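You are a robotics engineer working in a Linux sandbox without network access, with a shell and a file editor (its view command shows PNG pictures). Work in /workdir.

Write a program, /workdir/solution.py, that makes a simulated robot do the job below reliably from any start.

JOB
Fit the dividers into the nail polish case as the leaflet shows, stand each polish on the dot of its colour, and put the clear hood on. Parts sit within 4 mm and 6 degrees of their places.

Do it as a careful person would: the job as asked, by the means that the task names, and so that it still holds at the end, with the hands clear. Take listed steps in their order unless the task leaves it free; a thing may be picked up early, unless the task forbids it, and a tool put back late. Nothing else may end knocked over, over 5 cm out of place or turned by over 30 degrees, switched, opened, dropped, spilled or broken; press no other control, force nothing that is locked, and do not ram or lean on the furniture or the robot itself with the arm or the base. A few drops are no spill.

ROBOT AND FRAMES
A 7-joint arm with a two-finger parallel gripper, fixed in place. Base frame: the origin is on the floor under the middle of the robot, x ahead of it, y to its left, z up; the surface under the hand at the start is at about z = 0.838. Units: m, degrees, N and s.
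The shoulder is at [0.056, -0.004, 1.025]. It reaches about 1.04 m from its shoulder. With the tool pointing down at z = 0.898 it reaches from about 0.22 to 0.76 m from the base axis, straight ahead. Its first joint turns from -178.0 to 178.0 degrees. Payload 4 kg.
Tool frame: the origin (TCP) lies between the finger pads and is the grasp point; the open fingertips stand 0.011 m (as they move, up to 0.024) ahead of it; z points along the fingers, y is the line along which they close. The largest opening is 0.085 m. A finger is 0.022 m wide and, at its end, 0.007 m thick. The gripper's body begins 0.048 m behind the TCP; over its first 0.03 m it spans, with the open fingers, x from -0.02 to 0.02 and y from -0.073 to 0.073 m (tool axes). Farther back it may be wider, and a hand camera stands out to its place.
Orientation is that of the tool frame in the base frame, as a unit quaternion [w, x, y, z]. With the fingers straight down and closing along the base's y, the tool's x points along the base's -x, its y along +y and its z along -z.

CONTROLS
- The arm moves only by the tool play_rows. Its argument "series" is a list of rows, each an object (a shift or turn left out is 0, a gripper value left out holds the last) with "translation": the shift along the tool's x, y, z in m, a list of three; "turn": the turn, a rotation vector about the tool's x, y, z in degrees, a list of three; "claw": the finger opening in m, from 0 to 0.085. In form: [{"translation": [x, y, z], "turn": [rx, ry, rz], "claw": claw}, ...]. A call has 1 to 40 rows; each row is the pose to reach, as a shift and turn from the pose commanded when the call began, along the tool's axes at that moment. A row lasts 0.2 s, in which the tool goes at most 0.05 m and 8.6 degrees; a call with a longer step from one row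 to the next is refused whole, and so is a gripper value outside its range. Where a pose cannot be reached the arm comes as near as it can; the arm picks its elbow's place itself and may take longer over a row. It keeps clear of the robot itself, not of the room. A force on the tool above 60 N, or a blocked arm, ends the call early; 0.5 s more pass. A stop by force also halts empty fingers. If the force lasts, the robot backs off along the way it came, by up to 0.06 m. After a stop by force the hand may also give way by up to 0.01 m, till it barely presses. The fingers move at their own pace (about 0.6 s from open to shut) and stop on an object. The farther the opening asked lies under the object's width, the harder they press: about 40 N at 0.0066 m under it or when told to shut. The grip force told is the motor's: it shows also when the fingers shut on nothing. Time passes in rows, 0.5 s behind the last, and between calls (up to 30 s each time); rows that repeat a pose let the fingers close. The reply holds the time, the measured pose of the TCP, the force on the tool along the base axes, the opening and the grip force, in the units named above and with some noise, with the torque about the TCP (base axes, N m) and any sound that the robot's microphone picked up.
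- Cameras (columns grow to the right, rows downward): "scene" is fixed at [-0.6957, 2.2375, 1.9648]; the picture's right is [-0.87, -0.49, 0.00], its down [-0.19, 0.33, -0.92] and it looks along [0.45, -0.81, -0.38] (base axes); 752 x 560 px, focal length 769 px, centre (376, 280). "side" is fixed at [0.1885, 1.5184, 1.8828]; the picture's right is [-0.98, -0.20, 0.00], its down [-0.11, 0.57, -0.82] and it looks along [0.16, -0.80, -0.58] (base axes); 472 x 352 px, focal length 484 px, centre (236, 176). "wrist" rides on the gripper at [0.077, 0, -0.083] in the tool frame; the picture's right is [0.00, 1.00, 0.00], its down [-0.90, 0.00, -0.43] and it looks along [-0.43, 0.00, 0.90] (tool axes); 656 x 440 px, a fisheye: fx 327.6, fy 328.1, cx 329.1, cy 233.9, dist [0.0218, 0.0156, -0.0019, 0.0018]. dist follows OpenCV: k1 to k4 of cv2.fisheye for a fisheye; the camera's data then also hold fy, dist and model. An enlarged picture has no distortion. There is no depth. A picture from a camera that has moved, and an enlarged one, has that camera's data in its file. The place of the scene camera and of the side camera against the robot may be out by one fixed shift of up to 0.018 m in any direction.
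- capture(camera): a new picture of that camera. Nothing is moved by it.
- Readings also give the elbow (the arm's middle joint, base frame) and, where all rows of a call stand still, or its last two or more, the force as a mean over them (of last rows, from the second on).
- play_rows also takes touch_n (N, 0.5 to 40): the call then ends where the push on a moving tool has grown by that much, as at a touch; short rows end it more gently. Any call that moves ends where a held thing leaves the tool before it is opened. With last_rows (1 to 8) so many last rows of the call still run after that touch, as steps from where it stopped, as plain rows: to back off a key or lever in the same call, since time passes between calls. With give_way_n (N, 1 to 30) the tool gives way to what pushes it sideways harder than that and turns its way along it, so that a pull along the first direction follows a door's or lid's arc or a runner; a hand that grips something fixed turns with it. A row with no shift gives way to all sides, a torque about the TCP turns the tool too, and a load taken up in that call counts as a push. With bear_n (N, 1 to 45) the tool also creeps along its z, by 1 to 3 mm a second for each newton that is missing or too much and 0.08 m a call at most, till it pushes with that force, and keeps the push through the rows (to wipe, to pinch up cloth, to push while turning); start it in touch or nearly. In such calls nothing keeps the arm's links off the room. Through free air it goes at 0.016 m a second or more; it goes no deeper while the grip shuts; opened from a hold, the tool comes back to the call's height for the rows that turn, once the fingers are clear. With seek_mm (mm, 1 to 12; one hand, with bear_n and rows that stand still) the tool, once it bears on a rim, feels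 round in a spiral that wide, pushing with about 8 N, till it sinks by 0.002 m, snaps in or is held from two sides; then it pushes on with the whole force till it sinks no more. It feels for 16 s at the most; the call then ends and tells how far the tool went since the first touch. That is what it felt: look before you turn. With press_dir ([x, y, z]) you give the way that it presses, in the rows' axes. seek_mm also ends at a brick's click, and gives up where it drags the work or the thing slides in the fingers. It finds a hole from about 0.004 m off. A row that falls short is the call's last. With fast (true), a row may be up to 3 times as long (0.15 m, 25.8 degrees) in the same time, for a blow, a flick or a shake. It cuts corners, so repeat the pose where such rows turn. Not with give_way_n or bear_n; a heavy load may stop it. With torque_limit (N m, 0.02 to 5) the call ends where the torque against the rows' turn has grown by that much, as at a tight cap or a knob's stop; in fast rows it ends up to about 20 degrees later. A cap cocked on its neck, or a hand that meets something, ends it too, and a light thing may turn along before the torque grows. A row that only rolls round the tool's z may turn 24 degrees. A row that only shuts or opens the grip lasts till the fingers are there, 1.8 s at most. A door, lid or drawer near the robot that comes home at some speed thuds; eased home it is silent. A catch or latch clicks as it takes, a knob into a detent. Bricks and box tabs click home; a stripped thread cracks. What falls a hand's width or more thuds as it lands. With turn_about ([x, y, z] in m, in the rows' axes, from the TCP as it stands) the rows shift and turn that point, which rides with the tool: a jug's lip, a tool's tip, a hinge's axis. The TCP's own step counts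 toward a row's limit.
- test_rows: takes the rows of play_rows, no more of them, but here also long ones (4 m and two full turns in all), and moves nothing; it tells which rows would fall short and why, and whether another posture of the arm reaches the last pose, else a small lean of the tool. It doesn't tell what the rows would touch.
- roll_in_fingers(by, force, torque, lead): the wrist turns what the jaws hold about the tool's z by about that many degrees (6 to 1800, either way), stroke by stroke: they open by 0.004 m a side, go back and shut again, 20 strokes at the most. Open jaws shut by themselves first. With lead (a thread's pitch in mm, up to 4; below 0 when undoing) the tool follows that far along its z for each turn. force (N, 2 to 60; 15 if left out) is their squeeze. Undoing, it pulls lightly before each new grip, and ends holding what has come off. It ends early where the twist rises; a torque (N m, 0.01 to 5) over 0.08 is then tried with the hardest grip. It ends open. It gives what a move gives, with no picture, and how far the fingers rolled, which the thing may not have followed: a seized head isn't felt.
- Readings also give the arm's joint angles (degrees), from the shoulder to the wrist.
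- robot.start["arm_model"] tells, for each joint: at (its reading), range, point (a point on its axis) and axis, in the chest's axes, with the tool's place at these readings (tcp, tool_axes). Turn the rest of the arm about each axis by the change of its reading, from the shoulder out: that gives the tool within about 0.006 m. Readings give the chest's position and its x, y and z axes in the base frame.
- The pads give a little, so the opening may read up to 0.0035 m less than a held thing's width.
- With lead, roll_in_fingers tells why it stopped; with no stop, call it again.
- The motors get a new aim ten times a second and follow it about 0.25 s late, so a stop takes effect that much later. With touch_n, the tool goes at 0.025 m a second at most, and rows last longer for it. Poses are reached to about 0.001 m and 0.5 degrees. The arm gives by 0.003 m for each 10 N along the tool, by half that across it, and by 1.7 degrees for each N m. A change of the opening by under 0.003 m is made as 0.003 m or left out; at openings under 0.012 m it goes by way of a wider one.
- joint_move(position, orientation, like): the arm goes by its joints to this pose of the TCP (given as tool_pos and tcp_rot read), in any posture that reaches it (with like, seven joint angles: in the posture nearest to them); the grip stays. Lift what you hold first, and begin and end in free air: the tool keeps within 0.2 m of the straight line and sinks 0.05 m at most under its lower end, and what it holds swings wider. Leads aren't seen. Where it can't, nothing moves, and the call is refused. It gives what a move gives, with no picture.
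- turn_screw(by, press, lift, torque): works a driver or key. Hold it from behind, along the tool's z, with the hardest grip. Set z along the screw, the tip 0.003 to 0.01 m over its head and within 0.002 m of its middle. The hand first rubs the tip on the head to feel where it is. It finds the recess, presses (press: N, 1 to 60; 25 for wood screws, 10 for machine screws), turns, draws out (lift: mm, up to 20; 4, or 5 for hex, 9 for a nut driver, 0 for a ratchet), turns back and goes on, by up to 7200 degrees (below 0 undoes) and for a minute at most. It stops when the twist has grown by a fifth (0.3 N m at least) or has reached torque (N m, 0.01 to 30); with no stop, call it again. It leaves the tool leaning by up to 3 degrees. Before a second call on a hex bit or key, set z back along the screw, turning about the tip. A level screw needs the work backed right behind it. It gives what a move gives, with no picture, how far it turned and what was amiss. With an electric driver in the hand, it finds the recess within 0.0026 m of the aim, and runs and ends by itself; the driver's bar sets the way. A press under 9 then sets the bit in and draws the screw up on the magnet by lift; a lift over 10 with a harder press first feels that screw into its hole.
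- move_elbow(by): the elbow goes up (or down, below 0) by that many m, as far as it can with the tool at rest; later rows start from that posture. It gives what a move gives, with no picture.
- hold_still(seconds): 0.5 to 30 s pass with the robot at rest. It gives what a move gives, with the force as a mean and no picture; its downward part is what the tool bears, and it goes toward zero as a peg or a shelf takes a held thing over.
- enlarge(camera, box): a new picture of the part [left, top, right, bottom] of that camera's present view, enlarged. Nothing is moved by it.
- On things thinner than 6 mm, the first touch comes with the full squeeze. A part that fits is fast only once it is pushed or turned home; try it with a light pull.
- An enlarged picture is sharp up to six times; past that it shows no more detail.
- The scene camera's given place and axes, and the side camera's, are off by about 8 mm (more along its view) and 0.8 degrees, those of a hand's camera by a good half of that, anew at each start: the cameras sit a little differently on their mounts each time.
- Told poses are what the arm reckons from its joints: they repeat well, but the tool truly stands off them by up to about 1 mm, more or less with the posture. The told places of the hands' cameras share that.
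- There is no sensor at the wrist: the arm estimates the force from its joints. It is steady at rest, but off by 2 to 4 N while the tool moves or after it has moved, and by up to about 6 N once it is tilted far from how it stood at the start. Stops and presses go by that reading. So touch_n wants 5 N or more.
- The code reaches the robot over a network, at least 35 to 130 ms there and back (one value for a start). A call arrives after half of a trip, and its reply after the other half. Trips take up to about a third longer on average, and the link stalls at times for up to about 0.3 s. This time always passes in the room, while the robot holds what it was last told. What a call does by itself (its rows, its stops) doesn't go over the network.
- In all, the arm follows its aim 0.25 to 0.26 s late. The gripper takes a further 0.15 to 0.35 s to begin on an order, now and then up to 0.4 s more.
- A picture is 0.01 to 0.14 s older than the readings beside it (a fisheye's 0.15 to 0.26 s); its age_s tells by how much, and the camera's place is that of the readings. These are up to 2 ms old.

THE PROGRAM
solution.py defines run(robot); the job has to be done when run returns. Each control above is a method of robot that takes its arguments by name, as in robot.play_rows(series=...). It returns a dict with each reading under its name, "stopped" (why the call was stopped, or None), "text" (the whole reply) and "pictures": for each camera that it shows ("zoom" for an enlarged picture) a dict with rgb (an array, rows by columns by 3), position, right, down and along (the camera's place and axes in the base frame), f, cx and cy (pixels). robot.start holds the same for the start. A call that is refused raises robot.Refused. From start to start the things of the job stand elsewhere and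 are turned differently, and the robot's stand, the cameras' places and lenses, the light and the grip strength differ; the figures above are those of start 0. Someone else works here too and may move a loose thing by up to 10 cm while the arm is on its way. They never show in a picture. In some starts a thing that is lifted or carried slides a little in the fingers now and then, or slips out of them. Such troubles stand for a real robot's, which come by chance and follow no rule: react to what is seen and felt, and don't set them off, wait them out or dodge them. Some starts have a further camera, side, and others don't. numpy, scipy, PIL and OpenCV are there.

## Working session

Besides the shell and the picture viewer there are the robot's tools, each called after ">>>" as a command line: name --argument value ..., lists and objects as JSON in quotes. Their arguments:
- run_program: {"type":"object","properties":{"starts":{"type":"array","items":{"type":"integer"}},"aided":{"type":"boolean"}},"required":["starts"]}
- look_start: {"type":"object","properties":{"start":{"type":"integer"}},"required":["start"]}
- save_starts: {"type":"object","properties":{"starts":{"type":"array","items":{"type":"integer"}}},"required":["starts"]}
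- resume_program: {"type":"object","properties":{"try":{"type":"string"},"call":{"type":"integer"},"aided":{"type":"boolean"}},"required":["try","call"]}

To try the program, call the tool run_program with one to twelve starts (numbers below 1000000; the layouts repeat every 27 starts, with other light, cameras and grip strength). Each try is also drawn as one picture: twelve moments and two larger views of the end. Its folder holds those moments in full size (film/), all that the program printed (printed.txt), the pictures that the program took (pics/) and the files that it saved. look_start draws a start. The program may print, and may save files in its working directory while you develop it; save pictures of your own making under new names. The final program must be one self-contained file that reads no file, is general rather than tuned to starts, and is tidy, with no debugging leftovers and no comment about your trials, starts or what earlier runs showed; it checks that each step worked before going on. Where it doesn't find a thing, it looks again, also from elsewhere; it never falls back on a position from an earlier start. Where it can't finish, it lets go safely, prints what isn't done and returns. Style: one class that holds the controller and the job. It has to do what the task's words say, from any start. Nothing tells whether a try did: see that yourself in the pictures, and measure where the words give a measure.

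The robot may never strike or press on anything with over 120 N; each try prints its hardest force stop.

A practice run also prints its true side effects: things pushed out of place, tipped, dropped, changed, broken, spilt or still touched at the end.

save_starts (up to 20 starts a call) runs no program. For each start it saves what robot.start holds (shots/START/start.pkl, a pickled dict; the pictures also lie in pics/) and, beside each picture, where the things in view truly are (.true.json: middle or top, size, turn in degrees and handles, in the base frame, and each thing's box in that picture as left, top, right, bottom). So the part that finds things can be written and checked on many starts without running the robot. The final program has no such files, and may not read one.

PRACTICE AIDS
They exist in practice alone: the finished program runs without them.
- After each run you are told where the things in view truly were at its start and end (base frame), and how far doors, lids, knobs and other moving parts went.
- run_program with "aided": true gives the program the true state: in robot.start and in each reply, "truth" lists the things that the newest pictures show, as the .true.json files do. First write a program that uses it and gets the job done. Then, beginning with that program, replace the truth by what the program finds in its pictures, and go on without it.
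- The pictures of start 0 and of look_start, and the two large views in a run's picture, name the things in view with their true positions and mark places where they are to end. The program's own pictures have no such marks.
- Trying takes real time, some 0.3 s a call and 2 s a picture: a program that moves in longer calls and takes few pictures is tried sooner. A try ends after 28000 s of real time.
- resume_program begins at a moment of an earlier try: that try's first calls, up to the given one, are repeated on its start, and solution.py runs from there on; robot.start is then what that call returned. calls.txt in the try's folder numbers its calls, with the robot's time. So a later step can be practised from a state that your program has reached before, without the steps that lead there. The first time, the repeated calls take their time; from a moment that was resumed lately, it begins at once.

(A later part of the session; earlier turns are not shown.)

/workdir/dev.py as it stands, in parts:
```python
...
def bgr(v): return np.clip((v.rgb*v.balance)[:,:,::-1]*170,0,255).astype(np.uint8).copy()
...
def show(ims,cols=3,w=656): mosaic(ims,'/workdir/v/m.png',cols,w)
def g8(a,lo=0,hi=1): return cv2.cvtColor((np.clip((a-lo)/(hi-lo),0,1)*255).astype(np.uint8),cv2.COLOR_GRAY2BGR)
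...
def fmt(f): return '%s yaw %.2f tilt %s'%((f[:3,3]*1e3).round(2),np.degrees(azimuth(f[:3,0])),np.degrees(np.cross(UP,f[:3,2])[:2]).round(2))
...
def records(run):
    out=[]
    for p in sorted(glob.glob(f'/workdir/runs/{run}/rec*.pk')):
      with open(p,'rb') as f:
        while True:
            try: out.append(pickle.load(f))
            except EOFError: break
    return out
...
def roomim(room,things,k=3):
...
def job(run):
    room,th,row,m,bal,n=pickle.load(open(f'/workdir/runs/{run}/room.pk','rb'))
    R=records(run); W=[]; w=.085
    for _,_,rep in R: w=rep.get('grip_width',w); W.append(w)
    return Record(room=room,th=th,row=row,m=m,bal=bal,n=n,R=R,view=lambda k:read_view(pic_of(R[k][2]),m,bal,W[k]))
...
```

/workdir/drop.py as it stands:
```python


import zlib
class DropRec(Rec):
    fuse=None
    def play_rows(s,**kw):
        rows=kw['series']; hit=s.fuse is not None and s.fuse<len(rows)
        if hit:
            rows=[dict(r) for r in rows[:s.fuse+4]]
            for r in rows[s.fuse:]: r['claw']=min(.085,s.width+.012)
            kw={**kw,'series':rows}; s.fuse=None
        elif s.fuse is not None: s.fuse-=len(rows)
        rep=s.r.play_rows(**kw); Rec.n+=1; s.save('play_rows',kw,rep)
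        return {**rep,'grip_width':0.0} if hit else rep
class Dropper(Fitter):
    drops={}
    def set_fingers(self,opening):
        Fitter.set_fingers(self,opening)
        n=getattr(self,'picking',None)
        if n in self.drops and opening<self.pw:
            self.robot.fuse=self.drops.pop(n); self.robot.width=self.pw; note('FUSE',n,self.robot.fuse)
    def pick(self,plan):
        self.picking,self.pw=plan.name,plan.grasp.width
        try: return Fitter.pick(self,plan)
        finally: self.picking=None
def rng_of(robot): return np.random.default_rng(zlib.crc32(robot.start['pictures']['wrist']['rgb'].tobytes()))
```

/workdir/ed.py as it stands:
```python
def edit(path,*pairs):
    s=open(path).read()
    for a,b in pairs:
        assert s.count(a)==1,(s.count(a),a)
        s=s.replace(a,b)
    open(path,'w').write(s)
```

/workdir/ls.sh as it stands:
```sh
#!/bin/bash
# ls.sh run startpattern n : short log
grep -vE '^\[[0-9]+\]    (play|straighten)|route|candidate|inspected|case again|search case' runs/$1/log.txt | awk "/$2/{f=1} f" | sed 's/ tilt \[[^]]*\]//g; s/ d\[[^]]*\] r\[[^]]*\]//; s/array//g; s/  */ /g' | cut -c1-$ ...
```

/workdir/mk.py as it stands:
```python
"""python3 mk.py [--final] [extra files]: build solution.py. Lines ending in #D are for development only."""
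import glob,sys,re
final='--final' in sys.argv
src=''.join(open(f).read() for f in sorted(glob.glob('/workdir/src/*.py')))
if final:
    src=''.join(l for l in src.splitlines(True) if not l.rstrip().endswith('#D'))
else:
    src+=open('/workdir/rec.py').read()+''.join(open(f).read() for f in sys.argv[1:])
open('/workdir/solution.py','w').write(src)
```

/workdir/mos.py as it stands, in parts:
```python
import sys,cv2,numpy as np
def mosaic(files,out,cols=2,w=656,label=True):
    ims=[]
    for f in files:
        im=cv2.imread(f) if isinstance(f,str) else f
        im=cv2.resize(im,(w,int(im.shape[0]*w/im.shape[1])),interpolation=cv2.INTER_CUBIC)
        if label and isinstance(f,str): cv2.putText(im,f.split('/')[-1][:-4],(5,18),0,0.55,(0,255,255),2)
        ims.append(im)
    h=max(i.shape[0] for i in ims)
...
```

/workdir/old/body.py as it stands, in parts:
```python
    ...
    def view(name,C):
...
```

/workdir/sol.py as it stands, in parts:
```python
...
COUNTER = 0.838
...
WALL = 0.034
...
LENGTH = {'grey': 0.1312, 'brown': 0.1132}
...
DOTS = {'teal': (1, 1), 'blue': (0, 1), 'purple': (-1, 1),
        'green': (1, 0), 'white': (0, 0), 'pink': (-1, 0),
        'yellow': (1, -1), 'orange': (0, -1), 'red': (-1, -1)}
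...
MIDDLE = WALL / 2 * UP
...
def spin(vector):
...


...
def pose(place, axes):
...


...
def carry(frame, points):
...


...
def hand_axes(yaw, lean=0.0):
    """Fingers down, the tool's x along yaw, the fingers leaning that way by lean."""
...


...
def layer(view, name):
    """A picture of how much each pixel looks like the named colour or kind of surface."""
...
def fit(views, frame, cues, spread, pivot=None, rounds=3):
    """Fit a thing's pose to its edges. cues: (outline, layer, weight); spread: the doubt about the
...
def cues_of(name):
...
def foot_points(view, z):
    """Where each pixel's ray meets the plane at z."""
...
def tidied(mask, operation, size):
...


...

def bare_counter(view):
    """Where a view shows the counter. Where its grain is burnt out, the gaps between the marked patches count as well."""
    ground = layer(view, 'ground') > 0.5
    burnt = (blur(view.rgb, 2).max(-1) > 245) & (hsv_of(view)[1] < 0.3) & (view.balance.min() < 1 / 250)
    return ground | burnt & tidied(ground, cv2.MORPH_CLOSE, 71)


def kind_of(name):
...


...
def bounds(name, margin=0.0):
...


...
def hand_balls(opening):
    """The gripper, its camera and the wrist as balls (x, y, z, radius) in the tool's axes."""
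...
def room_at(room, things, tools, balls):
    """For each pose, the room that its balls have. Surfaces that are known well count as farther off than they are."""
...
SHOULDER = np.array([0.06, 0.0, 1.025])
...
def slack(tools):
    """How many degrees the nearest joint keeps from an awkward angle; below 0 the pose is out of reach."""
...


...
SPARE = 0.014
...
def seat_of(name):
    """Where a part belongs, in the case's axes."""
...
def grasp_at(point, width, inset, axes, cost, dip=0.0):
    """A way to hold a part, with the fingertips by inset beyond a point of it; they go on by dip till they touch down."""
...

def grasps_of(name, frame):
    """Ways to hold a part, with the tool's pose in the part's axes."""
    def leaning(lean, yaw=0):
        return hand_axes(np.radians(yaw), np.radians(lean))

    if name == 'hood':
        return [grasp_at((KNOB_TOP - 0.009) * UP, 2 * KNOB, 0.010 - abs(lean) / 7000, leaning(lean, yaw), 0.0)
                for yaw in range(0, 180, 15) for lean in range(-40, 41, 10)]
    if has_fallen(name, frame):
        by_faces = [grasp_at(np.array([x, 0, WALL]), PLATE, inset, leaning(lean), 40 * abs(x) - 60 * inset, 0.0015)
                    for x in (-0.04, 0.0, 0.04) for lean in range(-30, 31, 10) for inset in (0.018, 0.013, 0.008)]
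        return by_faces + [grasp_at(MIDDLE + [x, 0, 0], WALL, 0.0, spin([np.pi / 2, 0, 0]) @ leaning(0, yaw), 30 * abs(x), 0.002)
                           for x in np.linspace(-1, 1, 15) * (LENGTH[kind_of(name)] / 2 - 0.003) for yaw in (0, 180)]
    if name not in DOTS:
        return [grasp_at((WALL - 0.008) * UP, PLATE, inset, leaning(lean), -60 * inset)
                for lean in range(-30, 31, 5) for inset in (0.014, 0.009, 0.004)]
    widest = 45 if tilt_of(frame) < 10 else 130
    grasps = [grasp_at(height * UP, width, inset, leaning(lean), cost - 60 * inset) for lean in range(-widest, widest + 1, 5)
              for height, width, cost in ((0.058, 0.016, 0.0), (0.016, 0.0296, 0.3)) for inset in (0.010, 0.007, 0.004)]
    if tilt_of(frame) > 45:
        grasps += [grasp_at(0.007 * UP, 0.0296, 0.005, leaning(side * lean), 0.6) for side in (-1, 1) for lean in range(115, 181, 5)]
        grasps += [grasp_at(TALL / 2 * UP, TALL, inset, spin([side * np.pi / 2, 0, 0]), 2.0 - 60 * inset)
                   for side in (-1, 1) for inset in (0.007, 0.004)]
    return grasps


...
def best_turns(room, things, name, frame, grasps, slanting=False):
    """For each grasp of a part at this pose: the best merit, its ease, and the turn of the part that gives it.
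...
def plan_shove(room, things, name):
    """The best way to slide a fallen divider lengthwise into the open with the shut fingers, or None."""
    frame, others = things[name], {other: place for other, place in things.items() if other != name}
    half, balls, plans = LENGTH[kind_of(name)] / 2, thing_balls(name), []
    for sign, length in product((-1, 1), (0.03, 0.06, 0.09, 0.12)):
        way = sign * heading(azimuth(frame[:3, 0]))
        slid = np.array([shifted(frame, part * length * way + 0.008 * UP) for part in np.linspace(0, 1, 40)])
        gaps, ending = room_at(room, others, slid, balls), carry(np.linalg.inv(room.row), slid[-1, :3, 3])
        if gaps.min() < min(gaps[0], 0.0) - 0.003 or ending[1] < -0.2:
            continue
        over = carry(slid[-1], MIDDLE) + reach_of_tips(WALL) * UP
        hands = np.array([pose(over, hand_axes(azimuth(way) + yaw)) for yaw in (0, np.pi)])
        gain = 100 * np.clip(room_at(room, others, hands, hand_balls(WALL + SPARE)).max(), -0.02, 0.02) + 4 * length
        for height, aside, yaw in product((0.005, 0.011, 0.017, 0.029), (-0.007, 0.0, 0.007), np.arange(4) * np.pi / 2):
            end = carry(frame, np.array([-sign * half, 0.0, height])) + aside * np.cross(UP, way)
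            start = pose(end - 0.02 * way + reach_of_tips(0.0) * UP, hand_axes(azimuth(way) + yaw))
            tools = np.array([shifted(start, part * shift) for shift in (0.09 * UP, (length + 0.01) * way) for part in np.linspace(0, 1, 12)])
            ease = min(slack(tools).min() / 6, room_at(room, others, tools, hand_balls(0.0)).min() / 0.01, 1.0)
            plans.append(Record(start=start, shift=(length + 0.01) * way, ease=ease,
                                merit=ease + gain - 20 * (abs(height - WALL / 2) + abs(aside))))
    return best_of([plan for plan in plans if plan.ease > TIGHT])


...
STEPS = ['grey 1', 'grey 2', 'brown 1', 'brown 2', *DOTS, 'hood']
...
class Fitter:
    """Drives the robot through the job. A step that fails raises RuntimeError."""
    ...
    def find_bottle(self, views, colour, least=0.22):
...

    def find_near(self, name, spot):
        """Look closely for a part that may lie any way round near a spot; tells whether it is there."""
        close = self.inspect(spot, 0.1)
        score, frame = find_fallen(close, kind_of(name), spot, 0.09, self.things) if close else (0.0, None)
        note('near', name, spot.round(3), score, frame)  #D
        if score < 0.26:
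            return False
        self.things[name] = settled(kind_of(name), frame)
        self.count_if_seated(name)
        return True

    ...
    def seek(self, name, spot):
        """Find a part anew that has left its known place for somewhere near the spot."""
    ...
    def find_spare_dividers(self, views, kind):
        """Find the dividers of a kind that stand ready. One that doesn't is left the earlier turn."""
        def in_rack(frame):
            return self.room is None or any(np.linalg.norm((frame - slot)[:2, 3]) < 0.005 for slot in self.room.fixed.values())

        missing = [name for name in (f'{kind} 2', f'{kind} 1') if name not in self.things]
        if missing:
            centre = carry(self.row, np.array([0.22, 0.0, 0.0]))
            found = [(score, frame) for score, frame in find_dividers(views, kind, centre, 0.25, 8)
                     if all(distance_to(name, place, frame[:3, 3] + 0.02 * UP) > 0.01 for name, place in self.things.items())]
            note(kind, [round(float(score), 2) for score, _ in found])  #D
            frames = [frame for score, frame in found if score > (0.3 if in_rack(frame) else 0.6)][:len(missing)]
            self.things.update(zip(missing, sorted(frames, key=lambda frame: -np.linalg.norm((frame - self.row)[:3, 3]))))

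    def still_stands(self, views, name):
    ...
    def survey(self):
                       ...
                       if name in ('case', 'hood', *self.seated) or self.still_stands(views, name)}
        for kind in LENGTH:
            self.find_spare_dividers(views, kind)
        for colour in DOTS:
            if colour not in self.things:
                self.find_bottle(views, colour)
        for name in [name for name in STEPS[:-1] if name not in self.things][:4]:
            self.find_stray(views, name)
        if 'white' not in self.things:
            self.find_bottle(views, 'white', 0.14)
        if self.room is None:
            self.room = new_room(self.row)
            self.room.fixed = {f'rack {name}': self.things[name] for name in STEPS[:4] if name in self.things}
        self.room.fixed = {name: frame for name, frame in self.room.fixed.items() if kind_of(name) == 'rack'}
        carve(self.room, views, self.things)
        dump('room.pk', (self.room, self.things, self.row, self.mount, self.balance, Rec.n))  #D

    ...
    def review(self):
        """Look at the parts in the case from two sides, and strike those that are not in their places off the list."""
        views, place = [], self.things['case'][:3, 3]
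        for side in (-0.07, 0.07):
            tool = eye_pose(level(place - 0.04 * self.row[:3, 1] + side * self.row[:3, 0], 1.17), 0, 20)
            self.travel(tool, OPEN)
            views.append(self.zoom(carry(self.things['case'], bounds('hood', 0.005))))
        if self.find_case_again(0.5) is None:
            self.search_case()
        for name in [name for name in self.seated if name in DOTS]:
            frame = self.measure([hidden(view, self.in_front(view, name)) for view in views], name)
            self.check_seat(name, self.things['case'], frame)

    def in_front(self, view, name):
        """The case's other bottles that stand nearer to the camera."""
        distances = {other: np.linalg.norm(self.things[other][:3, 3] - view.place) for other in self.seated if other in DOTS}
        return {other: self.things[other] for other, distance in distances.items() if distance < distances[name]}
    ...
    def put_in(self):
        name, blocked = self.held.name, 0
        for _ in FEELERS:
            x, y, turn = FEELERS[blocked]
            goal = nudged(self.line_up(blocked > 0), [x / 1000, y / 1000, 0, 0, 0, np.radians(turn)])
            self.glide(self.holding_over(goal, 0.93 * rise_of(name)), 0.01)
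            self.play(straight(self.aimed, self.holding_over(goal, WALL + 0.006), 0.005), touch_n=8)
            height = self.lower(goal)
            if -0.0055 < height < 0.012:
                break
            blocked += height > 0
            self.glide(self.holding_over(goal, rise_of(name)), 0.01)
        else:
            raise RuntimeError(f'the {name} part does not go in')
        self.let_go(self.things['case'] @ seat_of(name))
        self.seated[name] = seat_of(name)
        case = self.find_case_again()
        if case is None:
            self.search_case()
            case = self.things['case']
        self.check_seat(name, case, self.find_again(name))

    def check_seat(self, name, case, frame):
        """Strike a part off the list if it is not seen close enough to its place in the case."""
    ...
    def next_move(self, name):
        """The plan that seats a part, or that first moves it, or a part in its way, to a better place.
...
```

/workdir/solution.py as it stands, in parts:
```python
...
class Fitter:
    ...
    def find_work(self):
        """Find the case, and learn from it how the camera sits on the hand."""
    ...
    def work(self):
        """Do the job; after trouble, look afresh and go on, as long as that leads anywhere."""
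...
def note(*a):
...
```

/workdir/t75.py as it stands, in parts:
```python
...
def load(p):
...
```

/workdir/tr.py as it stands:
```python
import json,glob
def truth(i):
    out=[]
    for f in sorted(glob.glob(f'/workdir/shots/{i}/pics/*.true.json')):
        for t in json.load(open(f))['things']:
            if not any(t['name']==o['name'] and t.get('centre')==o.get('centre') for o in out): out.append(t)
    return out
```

```bash
cd /workdir && export OMP_NUM_THREADS=1 && mv v/sol_031.py v/sol_034.py; ./ls.sh 034_start191 'LOST grey 2' 14 170; echo; ./ls.sh 034_start192 'LOST grey 1' 42 150
```

```text
[146] LOST grey 2 [595.7 321. 958.3] yaw 27.1 None
[146] TROUBLE the grey 2 part slipped out of the fingers 
[176] hood 0.5046 [733.5 168. 845.5] yaw 130.5
[186] grey [0.19, 0.0]
[198] stray grey 2 [(0.02, ([0.451, 0.404, 0.839])), (0.17, ([0.611, 0.312, 0.847])), (0.26, ([0.611, 0.311, 0.848]))]
[204] near grey 2 [0.602 0.323 0.855] 0.4471 [610.8 311. 847.4] yaw 40.2
[204] SHOVE grey 2 [529.9 273.9 887.3] yaw 40.2 [0.076 0.065 0. ] 0.9576
[216] near grey 2 [0.678 0.385 0.857] 0.3956 [642.2 334.6 846.8] yaw -152.5
[216] SHOVE grey 2 [551.6 323.1 885.3] yaw 27.5 [ 0.035 0.018 -0. ] 0.9981
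[228] near grey 2 [0.671 0.366 0.856] 0.4272 [669.7 347.3 846.6] yaw 23.8
[228] SHOVE grey 2 [588.4 319.5 879.2] yaw 23.8 [0.037 0.016 0. ] 0.6503
[240] near grey 2 [0.701 0.377 0.856] 0.5165 [697.5 365.2 851.7] yaw 30.7
[240] TROUBLE the fingers cannot get at the grey 2 part 
[271] hood 0.4681 [735.2 169. 845. ] yaw 129.2

[80] LOST grey 1 [428.6 340.7 957.8] yaw 70.5 None
[80] TROUBLE the grey 1 part slipped out of the fingers 
[110] hood 0.741 [603. 172.7 844.9] yaw 140.0
[120] grey [0.79]
[138] PLAN grey 1 seat m24.4 e2.04 w4 lean 1>0 q7 15>82 [0. 0. 0.075]
[140] again grey 1 0.8596 1.0 [434.6 305.7 846.1] yaw 53.0
[147] in hand grey 1 0.3768 [380.9 448.3 926.4] yaw 136.6
[151] lowered 0.0142
[154] in hand grey 1 0.4694 [380.8 448.9 926.1] yaw 136.8
[158] lowered 0.0152
[161] in hand grey 1 0.3197 [382.7 448.8 924.6] yaw 136.8
[165] lowered 0.0114
[170] again grey 1 0.6581 1.0 [382.6 449.3 850. ] yaw -43.5
[170] SEAT grey 1 1.1684
[170] PLAN grey 2 seat m24.4 e2.04 w4 lean 1>0 q7 13>81 [0. 0. 0.075]
[172] again grey 2 0.9321 1.0 [469.5 283.1 846.2] yaw 50.6
[179] in hand grey 2 0.614 [354.5 419.2 924.3] yaw 136.6
[183] lowered -0.0008
[188] again grey 2 0.8931 1.0 [354.5 420.1 850. ] yaw -43.2
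[188] SEAT grey 2 0.7875
[188] PLAN brown 1 seat m23.8 e1.06 w4 lean 0>0 q7 19>-5 [0. 0. 0.075]
[190] again brown 1 0.9014 1.0 [499.6 257.9 846. ] yaw 50.2
[193] FUSE brown 1 10
[195] LOST brown 1 [498.3 257.3 957.5] yaw 50.2 None
[195] TROUBLE the brown 1 part slipped out of the fingers 
[225] hood 0.739 [605.1 170.9 844.4] yaw 140.5
[235] brown [0.74, 0.56, 0.13, 0.1, 0.03]
[253] stray brown 1 [(0.03, ([0.28 , 0.7 , 0.877])), (0.37, ([0.496, 0.258, 0.854])), (0.3, ([0.495, 0.258, 0.852]))]
[259] near brown 1 [0.492 0.257 0.871] 0.3742 [495.3 256.5 851.6] yaw 53.5
[259] PLAN brown 1 seat m22.1 e1.19 w4 lean 7>0 q7 28>-5 [-0.008 -0.013 0.119]
[261] again brown 1 0.9265 1.0 [495.4 255.8 851.7] yaw 53.4
[268] in hand brown 1 0.5269 [383.7 417.8 925.6] yaw 47.1
[272] lowered 0.0307
[275] in hand brown 1 0.5337 [384.4 417.4 925.1] yaw 46.8
[279] lowered 0.0241
[282] in hand brown 1 0.5179 [385. 417.6 924.3] yaw 46.9
[286] lowered 0.0314
[289] in hand brown 1 0.5446 [385.5 417.5 925. ] yaw 46.7
[293] lowered 0.0306
[296] in hand brown 1 0.559 [384.3 418.4 924.8] yaw 47.0
[300] lowered 0.0322
[303] in hand brown 1 0.5956 [384.1 416.3 925.3] yaw 46.6
```

```bash
cd /workdir && export OMP_NUM_THREADS=1 && cat pz.py; cat > t91.py <<'E'
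from dev import *
run=sys.argv[1]; R=records(run)
for k in map(int,sys.argv[3:]):
    print(k,R[k][0],[(np.round(np.array(t['centre'])*1e3,1).tolist(),t['yaw'],t.get('tilt'),t['foot_top_z']) for t in R[k][2].get('truth',[]) if sys.argv[2] in t['name']])
E
python3 t91.py 034_start192 grey 140 147 154 161 170 190; python3 t91.py 034_start191 grey 204 216 228 240; python3 pz.py 034_start192:140,147,161,170 034_start191:204,240
```

```text
# pz.py run:call ... -> mosaic of the pictures of these calls
from dev import *
ims=[];cache={}
for a in sys.argv[1:]:
    run,ks=a.split(':'); R=cache.setdefault(run,records(run))
    for k in map(int,ks.split(',')):
        while R[k][0] not in('enlarge','capture'): k-=1
        im=pic_of(R[k][2])['rgb'][:,:,::-1].copy(); cv2.putText(im,f'{run[-3:]}:{k}',(5,30),0,1,(0,0,255),2); ims.append(im)
show(ims,5,390)
140 enlarge [([434.0, 306.0, 870.0], 53.0, 7, [0.846, 0.895]), ([467.0, 284.0, 863.0], 50.0, 0, [0.846, 0.88])]
147 enlarge [([377.0, 452.0, 948.0], 137.0, 7, [0.924, 0.973]), ([467.0, 284.0, 863.0], 50.0, 0, [0.846, 0.88])]
154 enlarge [([378.0, 452.0, 948.0], 137.0, 12, [0.918, 0.978]), ([467.0, 284.0, 863.0], 50.0, 0, [0.846, 0.88])]
161 enlarge [([379.0, 452.0, 947.0], 137.0, 12, [0.916, 0.978]), ([467.0, 284.0, 863.0], 50.0, 0, [0.846, 0.88])]
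170 enlarge [([378.0, 452.0, 884.0], 137.0, 16, [0.85, 0.918]), ([467.0, 284.0, 863.0], 50.0, 0, [0.846, 0.88])]
190 enlarge [([378.0, 452.0, 884.0], 137.0, 16, [0.85, 0.918]), ([353.0, 420.0, 867.0], 137.0, 0, [0.85, 0.884])]
204 enlarge [([492.0, 432.0, 867.0], -45.0, 0, [0.85, 0.884]), ([601.0, 322.0, 857.0], 40.0, 56, [0.846, 0.868])]
216 enlarge [([492.0, 432.0, 867.0], -45.0, 0, [0.85, 0.884]), ([635.0, 348.0, 857.0], 28.0, 58, [0.846, 0.867])]
228 enlarge [([492.0, 432.0, 867.0], -45.0, 0, [0.85, 0.884]), ([663.0, 361.0, 857.0], 24.0, 57, [0.846, 0.868])]
240 enlarge [([492.0, 432.0, 867.0], -45.0, 0, [0.85, 0.884]), ([689.0, 380.0, 851.0], 31.0, 90, [0.838, 0.864])]
```

View /workdir/v/m.png

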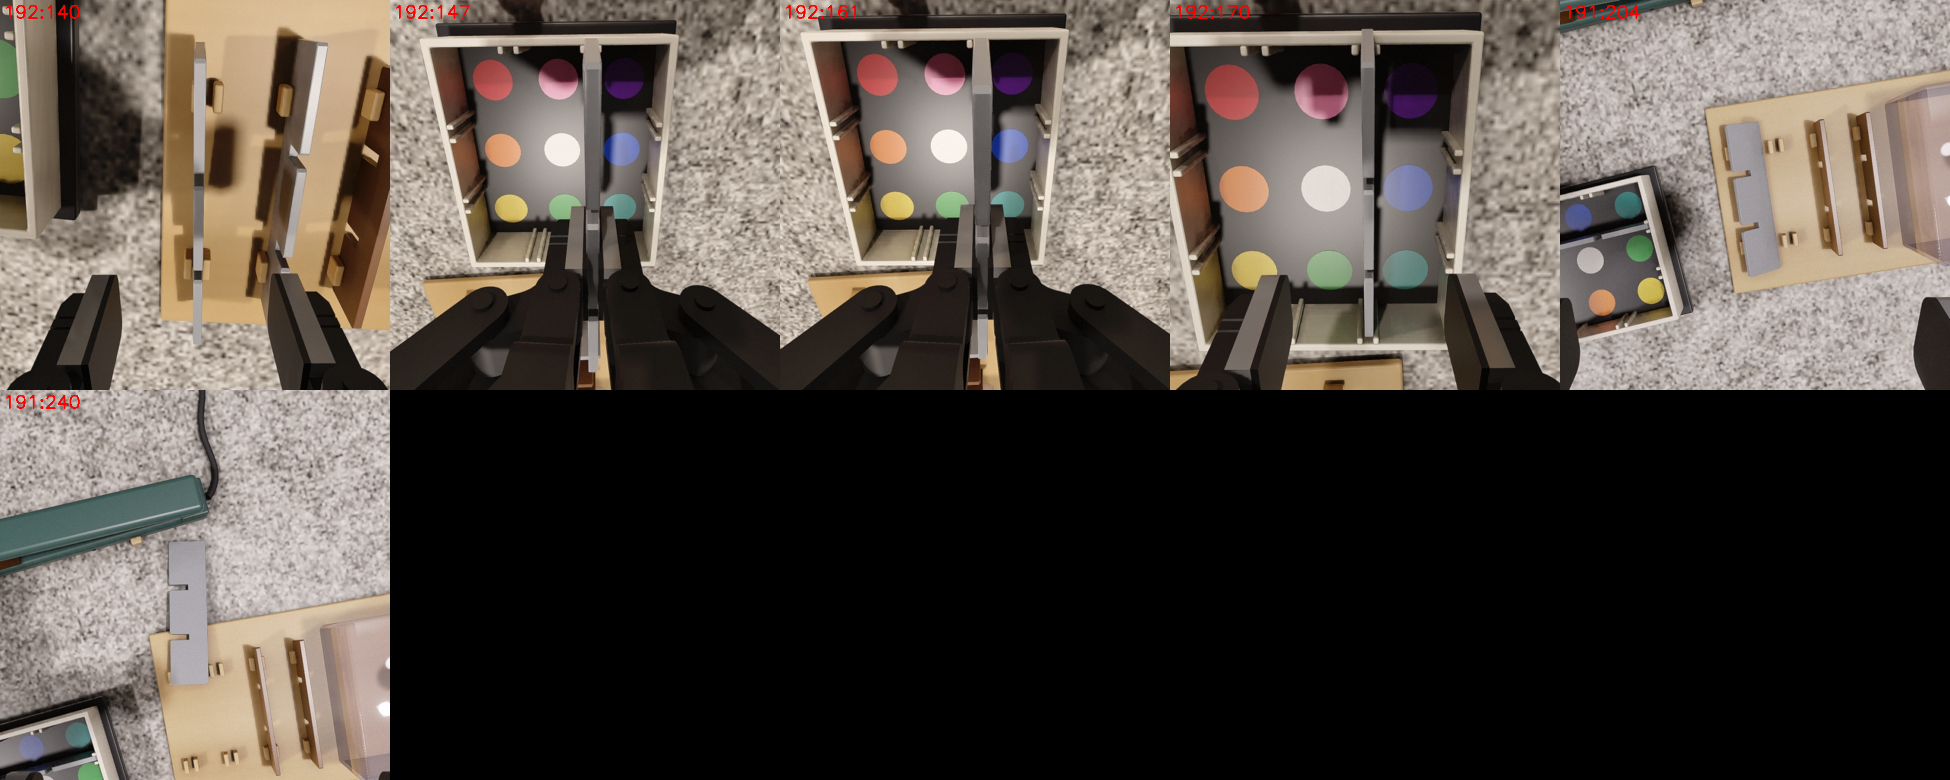

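```bash
cd /workdir && export OMP_NUM_THREADS=1 && awk '/PLAN yellow/{f=1} f' runs/034_start111/log.txt | grep -v play | cut -c1-150 | head -24; grep -E 'BALANCE|orange' runs/034_start182/log.txt | cut -c1-130| head -8;  grep -A1 -E 'BALANCE|candidate orange' runs/034_start111/log.txt | cut -c1-130| grep -v play | head -5; grep -E 'inspected' runs/034_start1{11,82}/log.txt | cut -c1-130| head -12;  cat > t92.py <<'E'
from dev import *
J=job('034_start111'); K=job('034_start182')
ks=[k for k in range(60,90) if K.R[k][0]=='enlarge']; print(ks)
ims=[roomim(J.room,J.th),roomim(K.room,K.th),bgr(K.view(52))]
for k in ks[3:6]:
    v=K.view(k); ims.append(np.hstack([bgr(v),g8(layer(v,'orange'))]))
show(ims,3,620)
E
python3 t92.py
```

```text
[328] PLAN yellow seat m17.2 e1.18 w16 lean 45>45 q7 29>132 [-0.062 -0.058  0.085]
[328]   route -0.646 39
[328] TROUBLE there is no clear way 
[330]   route -0.4271 28
[330]   route -0.4268 23
[330]   route -0.9106 24
[330]   route 0.4073 27
[332]   route 0.0222 8
[332]   route -0.3125 11
[332]   route -0.5491 14
[332]   route -0.681 17
[332]   route -0.7647 21
[332]   route -0.4654 18
[332]   route -0.3959 17
[332]   route -0.0547 11
[332]   route -0.2571 13
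[332]   route -0.2571 17
[332] hood 0.543 [603.6 373.3 840.7] yaw 140.2 tilt [ 0. -0.]
[332]   route 0.042 7
[332]   route 0.619 7
[334] search case 0.0 None
[334]   route 0.6245 7
[336] search case 0.8252 [367.4 435.  850. ] yaw -43.3 tilt [-0. -0.]
[337] case again 0.6462 d[-0.1 -0.3  0. ] r[ 0.  -0.   0.2] [367.2 434.9 850. ] yaw -43.1 tilt [-0. -0.]
[26] BALANCE [320.51630435 290.15957447 260.31349963]
[109] candidate orange 0.1249 [617.7 519.4 857.7] yaw 51.9 tilt [-35.3 -45.1]
[115] candidate orange 0.1176 [317.8 439.3 844.5] yaw -0.0 tilt [-0.8  2.6]
[127] stray orange [(0.14, array([0.325, 0.441, 0.839])), (0.13, array([0.587, 0.22 , 0.888])), (0.04, array([0.592, 0.217, 0.858]
[133] near orange [0.321 0.442 0.856] 0.1921 [320.2 440.4 844.8] yaw 0.0 tilt [-0.1  0.6]
[139] near orange [0.443 0.382 0.85 ] 0.1094 [332.8 424.  889.7] yaw 112.7 tilt [-35.6 -27.2]
[145] near orange [0.568 0.267 0.838] 0.0601 [591.9 220.4 877.1] yaw -41.0 tilt [-43.2  37.6]
[359] TROUBLE the orange part is not in sight 
[27] BALANCE [318.47826087 298.83331948 270.33383828]
[27]   route 1.0 15
--
[81] candidate orange 0.2132 [235.1 689.1 844.6] yaw 0.0 tilt [0. 0.]
[81]   route 1.0 6
runs/034_start111/log.txt:[63]   inspected 0.373 [151.4 703.3 845.6] yaw -0.0 tilt [0. 0.]
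runs/034_start111/log.txt:[69]   inspected 0.0099 [859.9 183.8 843. ] yaw -0.0 tilt [-0.  0.]
runs/034_start111/log.txt:[75]   inspected 0.0412 [439.8 586.4 839.7] yaw -0.0 tilt [ 0. -0.]
runs/034_start111/log.txt:[81]   inspected 0.0381 [142.3 654.6 857.6] yaw -142.8 tilt [45.7 34.6]
runs/034_start111/log.txt:[87]   inspected 0.2173 [235.5 688.5 845.2] yaw -0.0 tilt [0. 0.]
runs/034_start111/log.txt:[93]   inspected 0.0671 [536.4 575.8 854.3] yaw 40.9 tilt [-43.3 -37.5]
runs/034_start111/log.txt:[99]   inspected 0.029 [135.9 736.9 843.3] yaw 0.7 tilt [-11.   -5.1]
runs/034_start111/log.txt:[105]   inspected 0.3808 [260.7 497.  845.9] yaw -0.0 tilt [-0. -0.]
runs/034_start111/log.txt:[344]   inspected 0.1223 [235.7 691.  838.5] yaw -0.0 tilt [ 0. -0.]
runs/034_start111/log.txt:[346]   inspected 0.0034 [246.9 761.3 857.6] yaw 171.9 tilt [56.7 -8.1]
runs/034_start111/log.txt:[348]   inspected 0.3662 [177.5 518.8 856.6] yaw 134.2 tilt [ 39.9 -41.1]
runs/034_start111/log.txt:[350]   inspected 0.1986 [235.5 688.6 846.4] yaw 0.0 tilt [-0.  0.]
[60, 62, 64, 66, 68, 70, 72, 75, 77, 79, 81, 83, 85, 87, 89]
```

View /workdir/v/m.png

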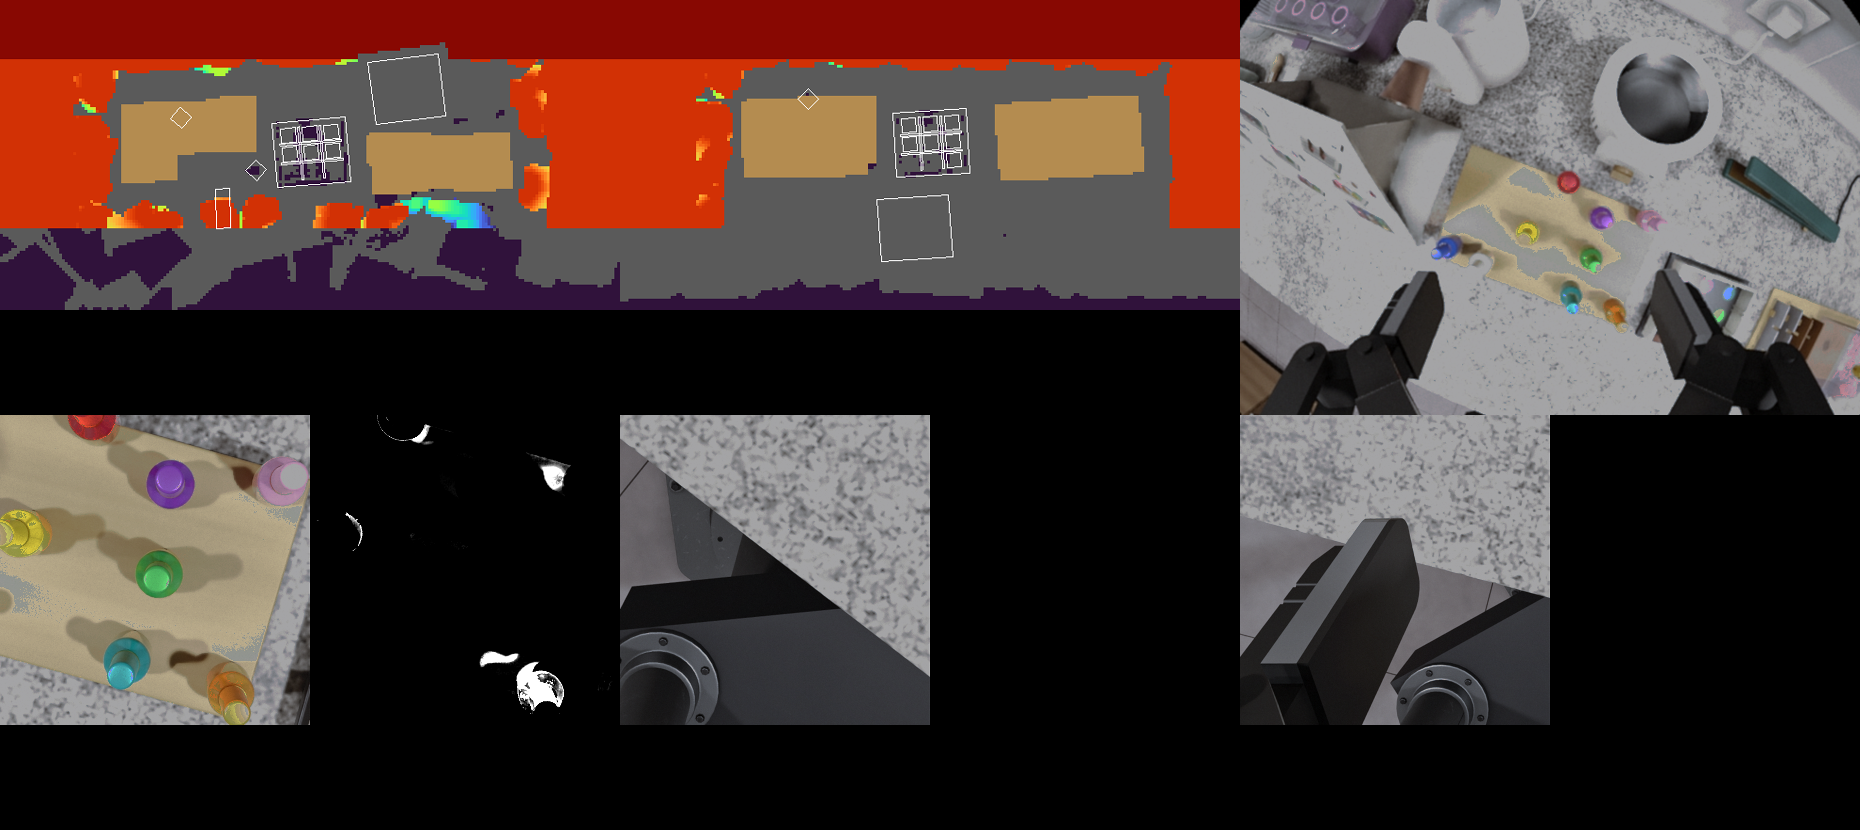

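```bash
cd /workdir && export OMP_NUM_THREADS=1 && cat > t93.py <<'E'
from dev import *
import re
for run in sys.argv[1:]:
    J=job(run); R=J.R
    ks=[k for k in range(40,len(R)) if R[k][0]=='enlarge' and abs(list(R[k][2]['pictures'].values())[0]['position'][2]-1.17)<.003]
    for a,b in zip(ks,ks[1:]):
        if b-a>3 or b-a<2: continue
        V=[J.view(a),J.view(b)]; T=R[b][2]['truth']
        case,s=fit(V,J.th['case'],cues_of('case'),[1.5,1.5,.01,.01,.01,1]); out=[]
        inside={}
        for n in STEPS[:4]:
            f=case@seat_of(n)
            t=[t for t in T if kind_of(n) in t['name'] and np.linalg.norm(np.array(t['centre'][:2])-f[:2,3])<.012]
            if t: inside[n]=(f,t[0])
        for n,(f,t) in inside.items():
            g,s=fit(V,f,cues_of(kind_of(n)),[0.7,1,2,1,2,1])
            ends=np.linalg.norm(carry(g,bounds(n))-carry(f,bounds(n)),axis=1).max()
            out.append('%s t%d z%.0f: %.2f %.1f'%(n,t['tilt'],t['centre'][2]*1e3,s,ends*1e3))
        print(run[-3:],a,' | '.join(out))
E
python3 t93.py 034_start19{0,1,2,3,4,5} 034_start182
```

```text
190 123 grey 1 t0 z867: 0.88 1.2
190 221 grey 1 t0 z867: 0.89 0.8 | grey 2 t0 z867: 0.95 1.2
190 352 grey 1 t0 z867: 0.86 1.4 | grey 2 t0 z867: 0.90 1.6 | brown 1 t0 z867: 0.84 1.2
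191 105 
191 183 grey 1 t0 z867: 0.84 1.7
191 278 grey 1 t0 z867: 0.85 0.5
191 330 grey 1 t0 z867: 0.84 2.2
191 388 grey 1 t0 z867: 0.84 2.2
192 117 
192 232 grey 1 t16 z884: 0.46 4.0 | grey 2 t0 z867: 0.88 0.6
192 384 grey 1 t15 z884: 0.42 1.3 | grey 2 t0 z867: 0.86 1.1
192 529 grey 1 t15 z883: 0.32 1.5 | grey 2 t0 z867: 0.86 1.0
192 660 grey 1 t15 z884: 0.33 1.2 | grey 2 t0 z867: 0.85 1.2
193 104 
193 176 grey 1 t0 z867: 0.89 1.4
193 289 grey 1 t0 z867: 0.86 1.1 | grey 2 t0 z867: 0.85 1.1 | brown 1 t0 z867: 0.79 1.4
194 104 
194 175 grey 1 t0 z867: 0.87 0.6
194 325 grey 1 t0 z867: 0.88 0.2 | grey 2 t0 z867: 0.88 0.6 | brown 1 t0 z867: 0.83 0.7
195 105 
195 200 grey 1 t0 z867: 0.89 0.6 | grey 2 t0 z867: 0.89 0.5
195 295 grey 1 t0 z867: 0.82 0.5 | grey 2 t0 z867: 0.83 0.8 | brown 1 t0 z867: 0.78 0.9
182 400 grey 1 t0 z867: 0.66 0.8 | grey 2 t0 z867: 0.87 0.6 | brown 1 t0 z867: 0.72 0.7 | brown 2 t0 z867: 0.72 0.9
182 471 grey 1 t0 z867: 0.66 0.5 | grey 2 t0 z867: 0.80 0.3 | brown 1 t0 z867: 0.74 1.3 | brown 2 t0 z867: 0.70 0.6
182 548 grey 1 t0 z867: 0.67 0.6 | grey 2 t0 z867: 0.83 0.4 | brown 1 t0 z867: 0.71 1.1 | brown 2 t0 z867: 0.70 0.7
182 618 grey 1 t0 z867: 0.67 0.9 | grey 2 t0 z867: 0.84 0.5 | brown 1 t0 z867: 0.73 1.1 | brown 2 t0 z867: 0.69 0.7
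```

```bash
cd /workdir && export OMP_NUM_THREADS=1 && cat > e1.py <<'E'
from ed import edit
edit('src/d_room.py',('''def bare_counter(view):
    """Where a view shows the counter. Where its grain is burnt out, the gaps between the marked patches count as well."""
    ground = layer(view, 'ground') > 0.5
''','''def bare_counter(view, row):
    """Where a view shows the counter. Where its grain is burnt out, the gaps between the marked patches
    and the stretch in front of the case count as well."""
    ground = layer(view, 'ground') > 0.5
    aside, back = np.moveaxis((foot_points(view, COUNTER) - row[:2, 3]) @ row[:2, :2], -1, 0)
'''),('''    return ground | burnt & tidied(ground, cv2.MORPH_CLOSE, 71)''','''    return ground | burnt & (tidied(ground, cv2.MORPH_CLOSE, 71) | (abs(aside - 0.05) < 0.35) & (back < -0.05))'''),
('bare_counter(view)\n','bare_counter(view, room.row)\n'))
edit('src/f_robot.py',('''        if 'white' not in self.things:
            self.find_bottle(views, 'white', 0.14)
''','''        for colour in ('white', 'orange'):
            if colour not in self.things:
                self.find_bottle(views, colour, 0.14)
'''),
('''            self.things.update(zip(missing, sorted(frames, key=lambda frame: -np.linalg.norm((frame - self.row)[:3, 3]))))
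''','''            for name, frame in zip(missing, sorted(frames, key=lambda frame: -np.linalg.norm((frame - self.row)[:3, 3]))):
                if self.room is None or not self.find_near(name, carry(frame, MIDDLE), 0.02):
                    self.things[name] = frame
'''),
('''    def find_near(self, name, spot):''','''    def find_near(self, name, spot, reach=0.09):'''),
('''kind_of(name), spot, 0.09, self.things)''','''kind_of(name), spot, reach, self.things)'''),
('''        """Look at the parts in the case from two sides, and strike those that are not in their places off the list."""''',
'''        """Look at the bottles in the case, or before those at the dividers, from two sides,
        and strike those that are not in their places off the list."""'''),
('''        for name in [name for name in self.seated if name in DOTS]:
''','''        for name in [name for name in self.seated if name in DOTS] or list(self.seated):
'''),
('''            self.check_seat(name, self.things['case'], frame)

''','''            self.check_seat(name, self.things['case'], frame)
            if name not in (*self.seated, *DOTS):
                self.seek(name, carry(self.things[name], MIDDLE))

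'''),
('''        self.seated[name] = seat_of(name)
        case = self''','''        self.seated[name] = seat_of(name)
        if kind_of(name) in LENGTH:
            return self.review()
        case = self'''))
edit('src/e_plan.py',('''        return by_faces + [grasp_at(MIDDLE + [x, 0, 0], WALL, 0.0, spin([np.pi / 2, 0, 0]) @ leaning(0, yaw), 30 * abs(x), 0.002)
                           for x in np.linspace(-1, 1, 15) * (LENGTH[kind_of(name)] / 2 - 0.003) for yaw in (0, 180)]
''','''        return by_faces + [grasp_at(MIDDLE + [x, 0, 0], WALL, -abs(lean) / 5300, spin([np.pi / 2, 0, 0]) @ leaning(lean, yaw),
                                    30 * abs(x) + abs(lean) / 5, 0.002) for lean in (0, -18, 18) for yaw in (0, 180)
                           for x in np.linspace(-1, 1, 7 if lean else 15) * (LENGTH[kind_of(name)] / 2 - (0.012 if lean else 0.003))]
'''),
('''        gain = 100 * np.clip(room_at(room, others, hands, hand_balls(WALL + SPARE)).max(), -0.02, 0.02) + 4 * length
''','''        leeway = np.minimum(room_at(room, others, hands, hand_balls(WALL + SPARE)), 0.68 - np.linalg.norm((over - SHOULDER)[:2]))
        gain = 100 * np.clip(leeway.max(), -0.02, 0.02) + 4 * length
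'''))
E
python3 e1.py; cat replay.py | head -60; cat > t89.py <<'E'
from dev import *
import sol
sol.note=lambda *a:print(*[fmt(x) if isinstance(x,np.ndarray) and x.shape==(4,4) else x for x in a]); sol.plan_text=plan_text
room,th,row,m,bal,n=pickle.load(open('runs/034_start191/room.pk','rb'))
F=Fitter.__new__(Fitter); F.room,F.things,F.seated=room,th,{'grey 1':0}
name='grey 2'; print(fmt(th[name]),th[name][2,:3])
for p in best_turns(room,th,name,th[name],grasps_of(name,th[name]),True): print('pick',p.grasp.width,round(p.ease,2),round(p.merit,1),(p.grasp.tool[:3,3]*1e3).round())
t=time.time(); p=F.next_move(name); print(time.time()-t)
for r in (.6,.64,.68,.72): print(r,[slack(pose([r+.06,0,z],hand_axes(0))).round() for z in (.87,.93,.99)])
E
python3 t89.py
```

```text
# replay.py build.py run N : runs a build against the recorded replies up to call N, saves the Fitter's state to v/state_RUN_N.pk
import sys,os,pickle,gc,tempfile,cv2,numpy as np
build,run,N=sys.argv[1],sys.argv[2],int(sys.argv[3])
R=[]
import glob
for p in sorted(glob.glob(f'/workdir/runs/{run}/rec*.pk')):
  with open(p,'rb') as f:
    while len(R)<=N:
        try: R.append(pickle.load(f))
        except EOFError: break
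def rep(k):
    r=dict(R[k][2])
    if r.get('pictures'): r['pictures']={n:{**p,'rgb':cv2.imdecode(p['rgb'],1)} for n,p in r['pictures'].items()}
    return r
class Done(BaseException): pass
class Fake:
    class Refused(Exception): pass
    k=0; start=rep(0)
    def __getattr__(s,name):
        def call(**kw):
            s.k+=1
            if s.k>N: raise Done
            if R[s.k][0]!=name:
                if name=='joint_move': s.k-=1; raise Fake.Refused
                print('diverged at',s.k,name,R[s.k][0]); raise Done
            return rep(s.k)
        return call
G={'__name__':'build'}; exec(open(build).read(),G); os.chdir(tempfile.mkdtemp())
try: G['run'](Fake())
except Done:
    F=[o for o in gc.get_objects() if isinstance(o,G['Fitter'])][0]
    pickle.dump({k:v for k,v in vars(F).items() if k not in('robot',)},open(f'/workdir/v/state_{run}_{N}.pk','wb')); print('saved')
[697.55 365.13 850.8 ] yaw 30.90 tilt [-49.17 -29.41] [-0.15524327 -0.98787378  0.00221915]
pick 0.034 0.47 3.1 [-62. -25.  17.]
pick 0.034 1.2 9.1 [-44. -25.  17.]
pick 0.034 0.82 6.9 [-26. -25.  17.]
PLAN hood [550.8   50.22 838.  ] yaw 129.54 tilt [0. 0.] m23.4 e1.75 w24 lean 10>10 q7 -5>4 [0.   0.   0.09]
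3.386995315551758
0.6 [np.float64(47.0), np.float64(38.0), np.float64(29.0)]
0.64 [np.float64(38.0), np.float64(31.0), np.float64(22.0)]
0.68 [np.float64(21.0), np.float64(13.0), np.float64(-7.0)]
0.72 [np.float64(-16.0), np.float64(-16.0), np.float64(-16.0)]
```

```bash
cd /workdir && export OMP_NUM_THREADS=1 && cat > x6.py <<'E'
class Early(Dropper):
    def assemble(self):
        if self.row is None: self.find_work(); note('BALANCE',1/self.balance)
        if self.balance.min()<1/235: self.drops={}
        return Dropper.assemble(self)
def run(robot):
    np.set_printoptions(suppress=True,linewidth=200)
    rng=rng_of(robot); F=Early(DropRec(robot))
    F.drops={str(n):int(rng.integers(9,20)) for n in [*rng.choice(list(DOTS),4,replace=False),STEPS[rng.integers(0,4)]]}
    F.work()
E
python3 t88.py | tail -7; python3 mk.py drop.py x6.py && python3 -c "import solution" && cp solution.py v/sol_035.py
```

```text
white m24.3 e2.22 w16 lean 5>5 q7 60>7
pink m21.6 e1.68 w16 lean 30>30 q7 -124>-52
yellow m20.8 e2.09 w16 lean 20>70 q7 -71>13
orange m21.8 e1.74 w16 lean 30>30 q7 108>45
red m24.6 e2.38 w16 lean 0>0 q7 7>1
hood m23.9 e3.00 w24 lean 0>0 q7 17>-23
('[206.7  324.95 838.  ] yaw 140.60 tilt [0. 0.]', 'm21.2 e3.00 w24 lean 0>0 q7 17>-30')
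```

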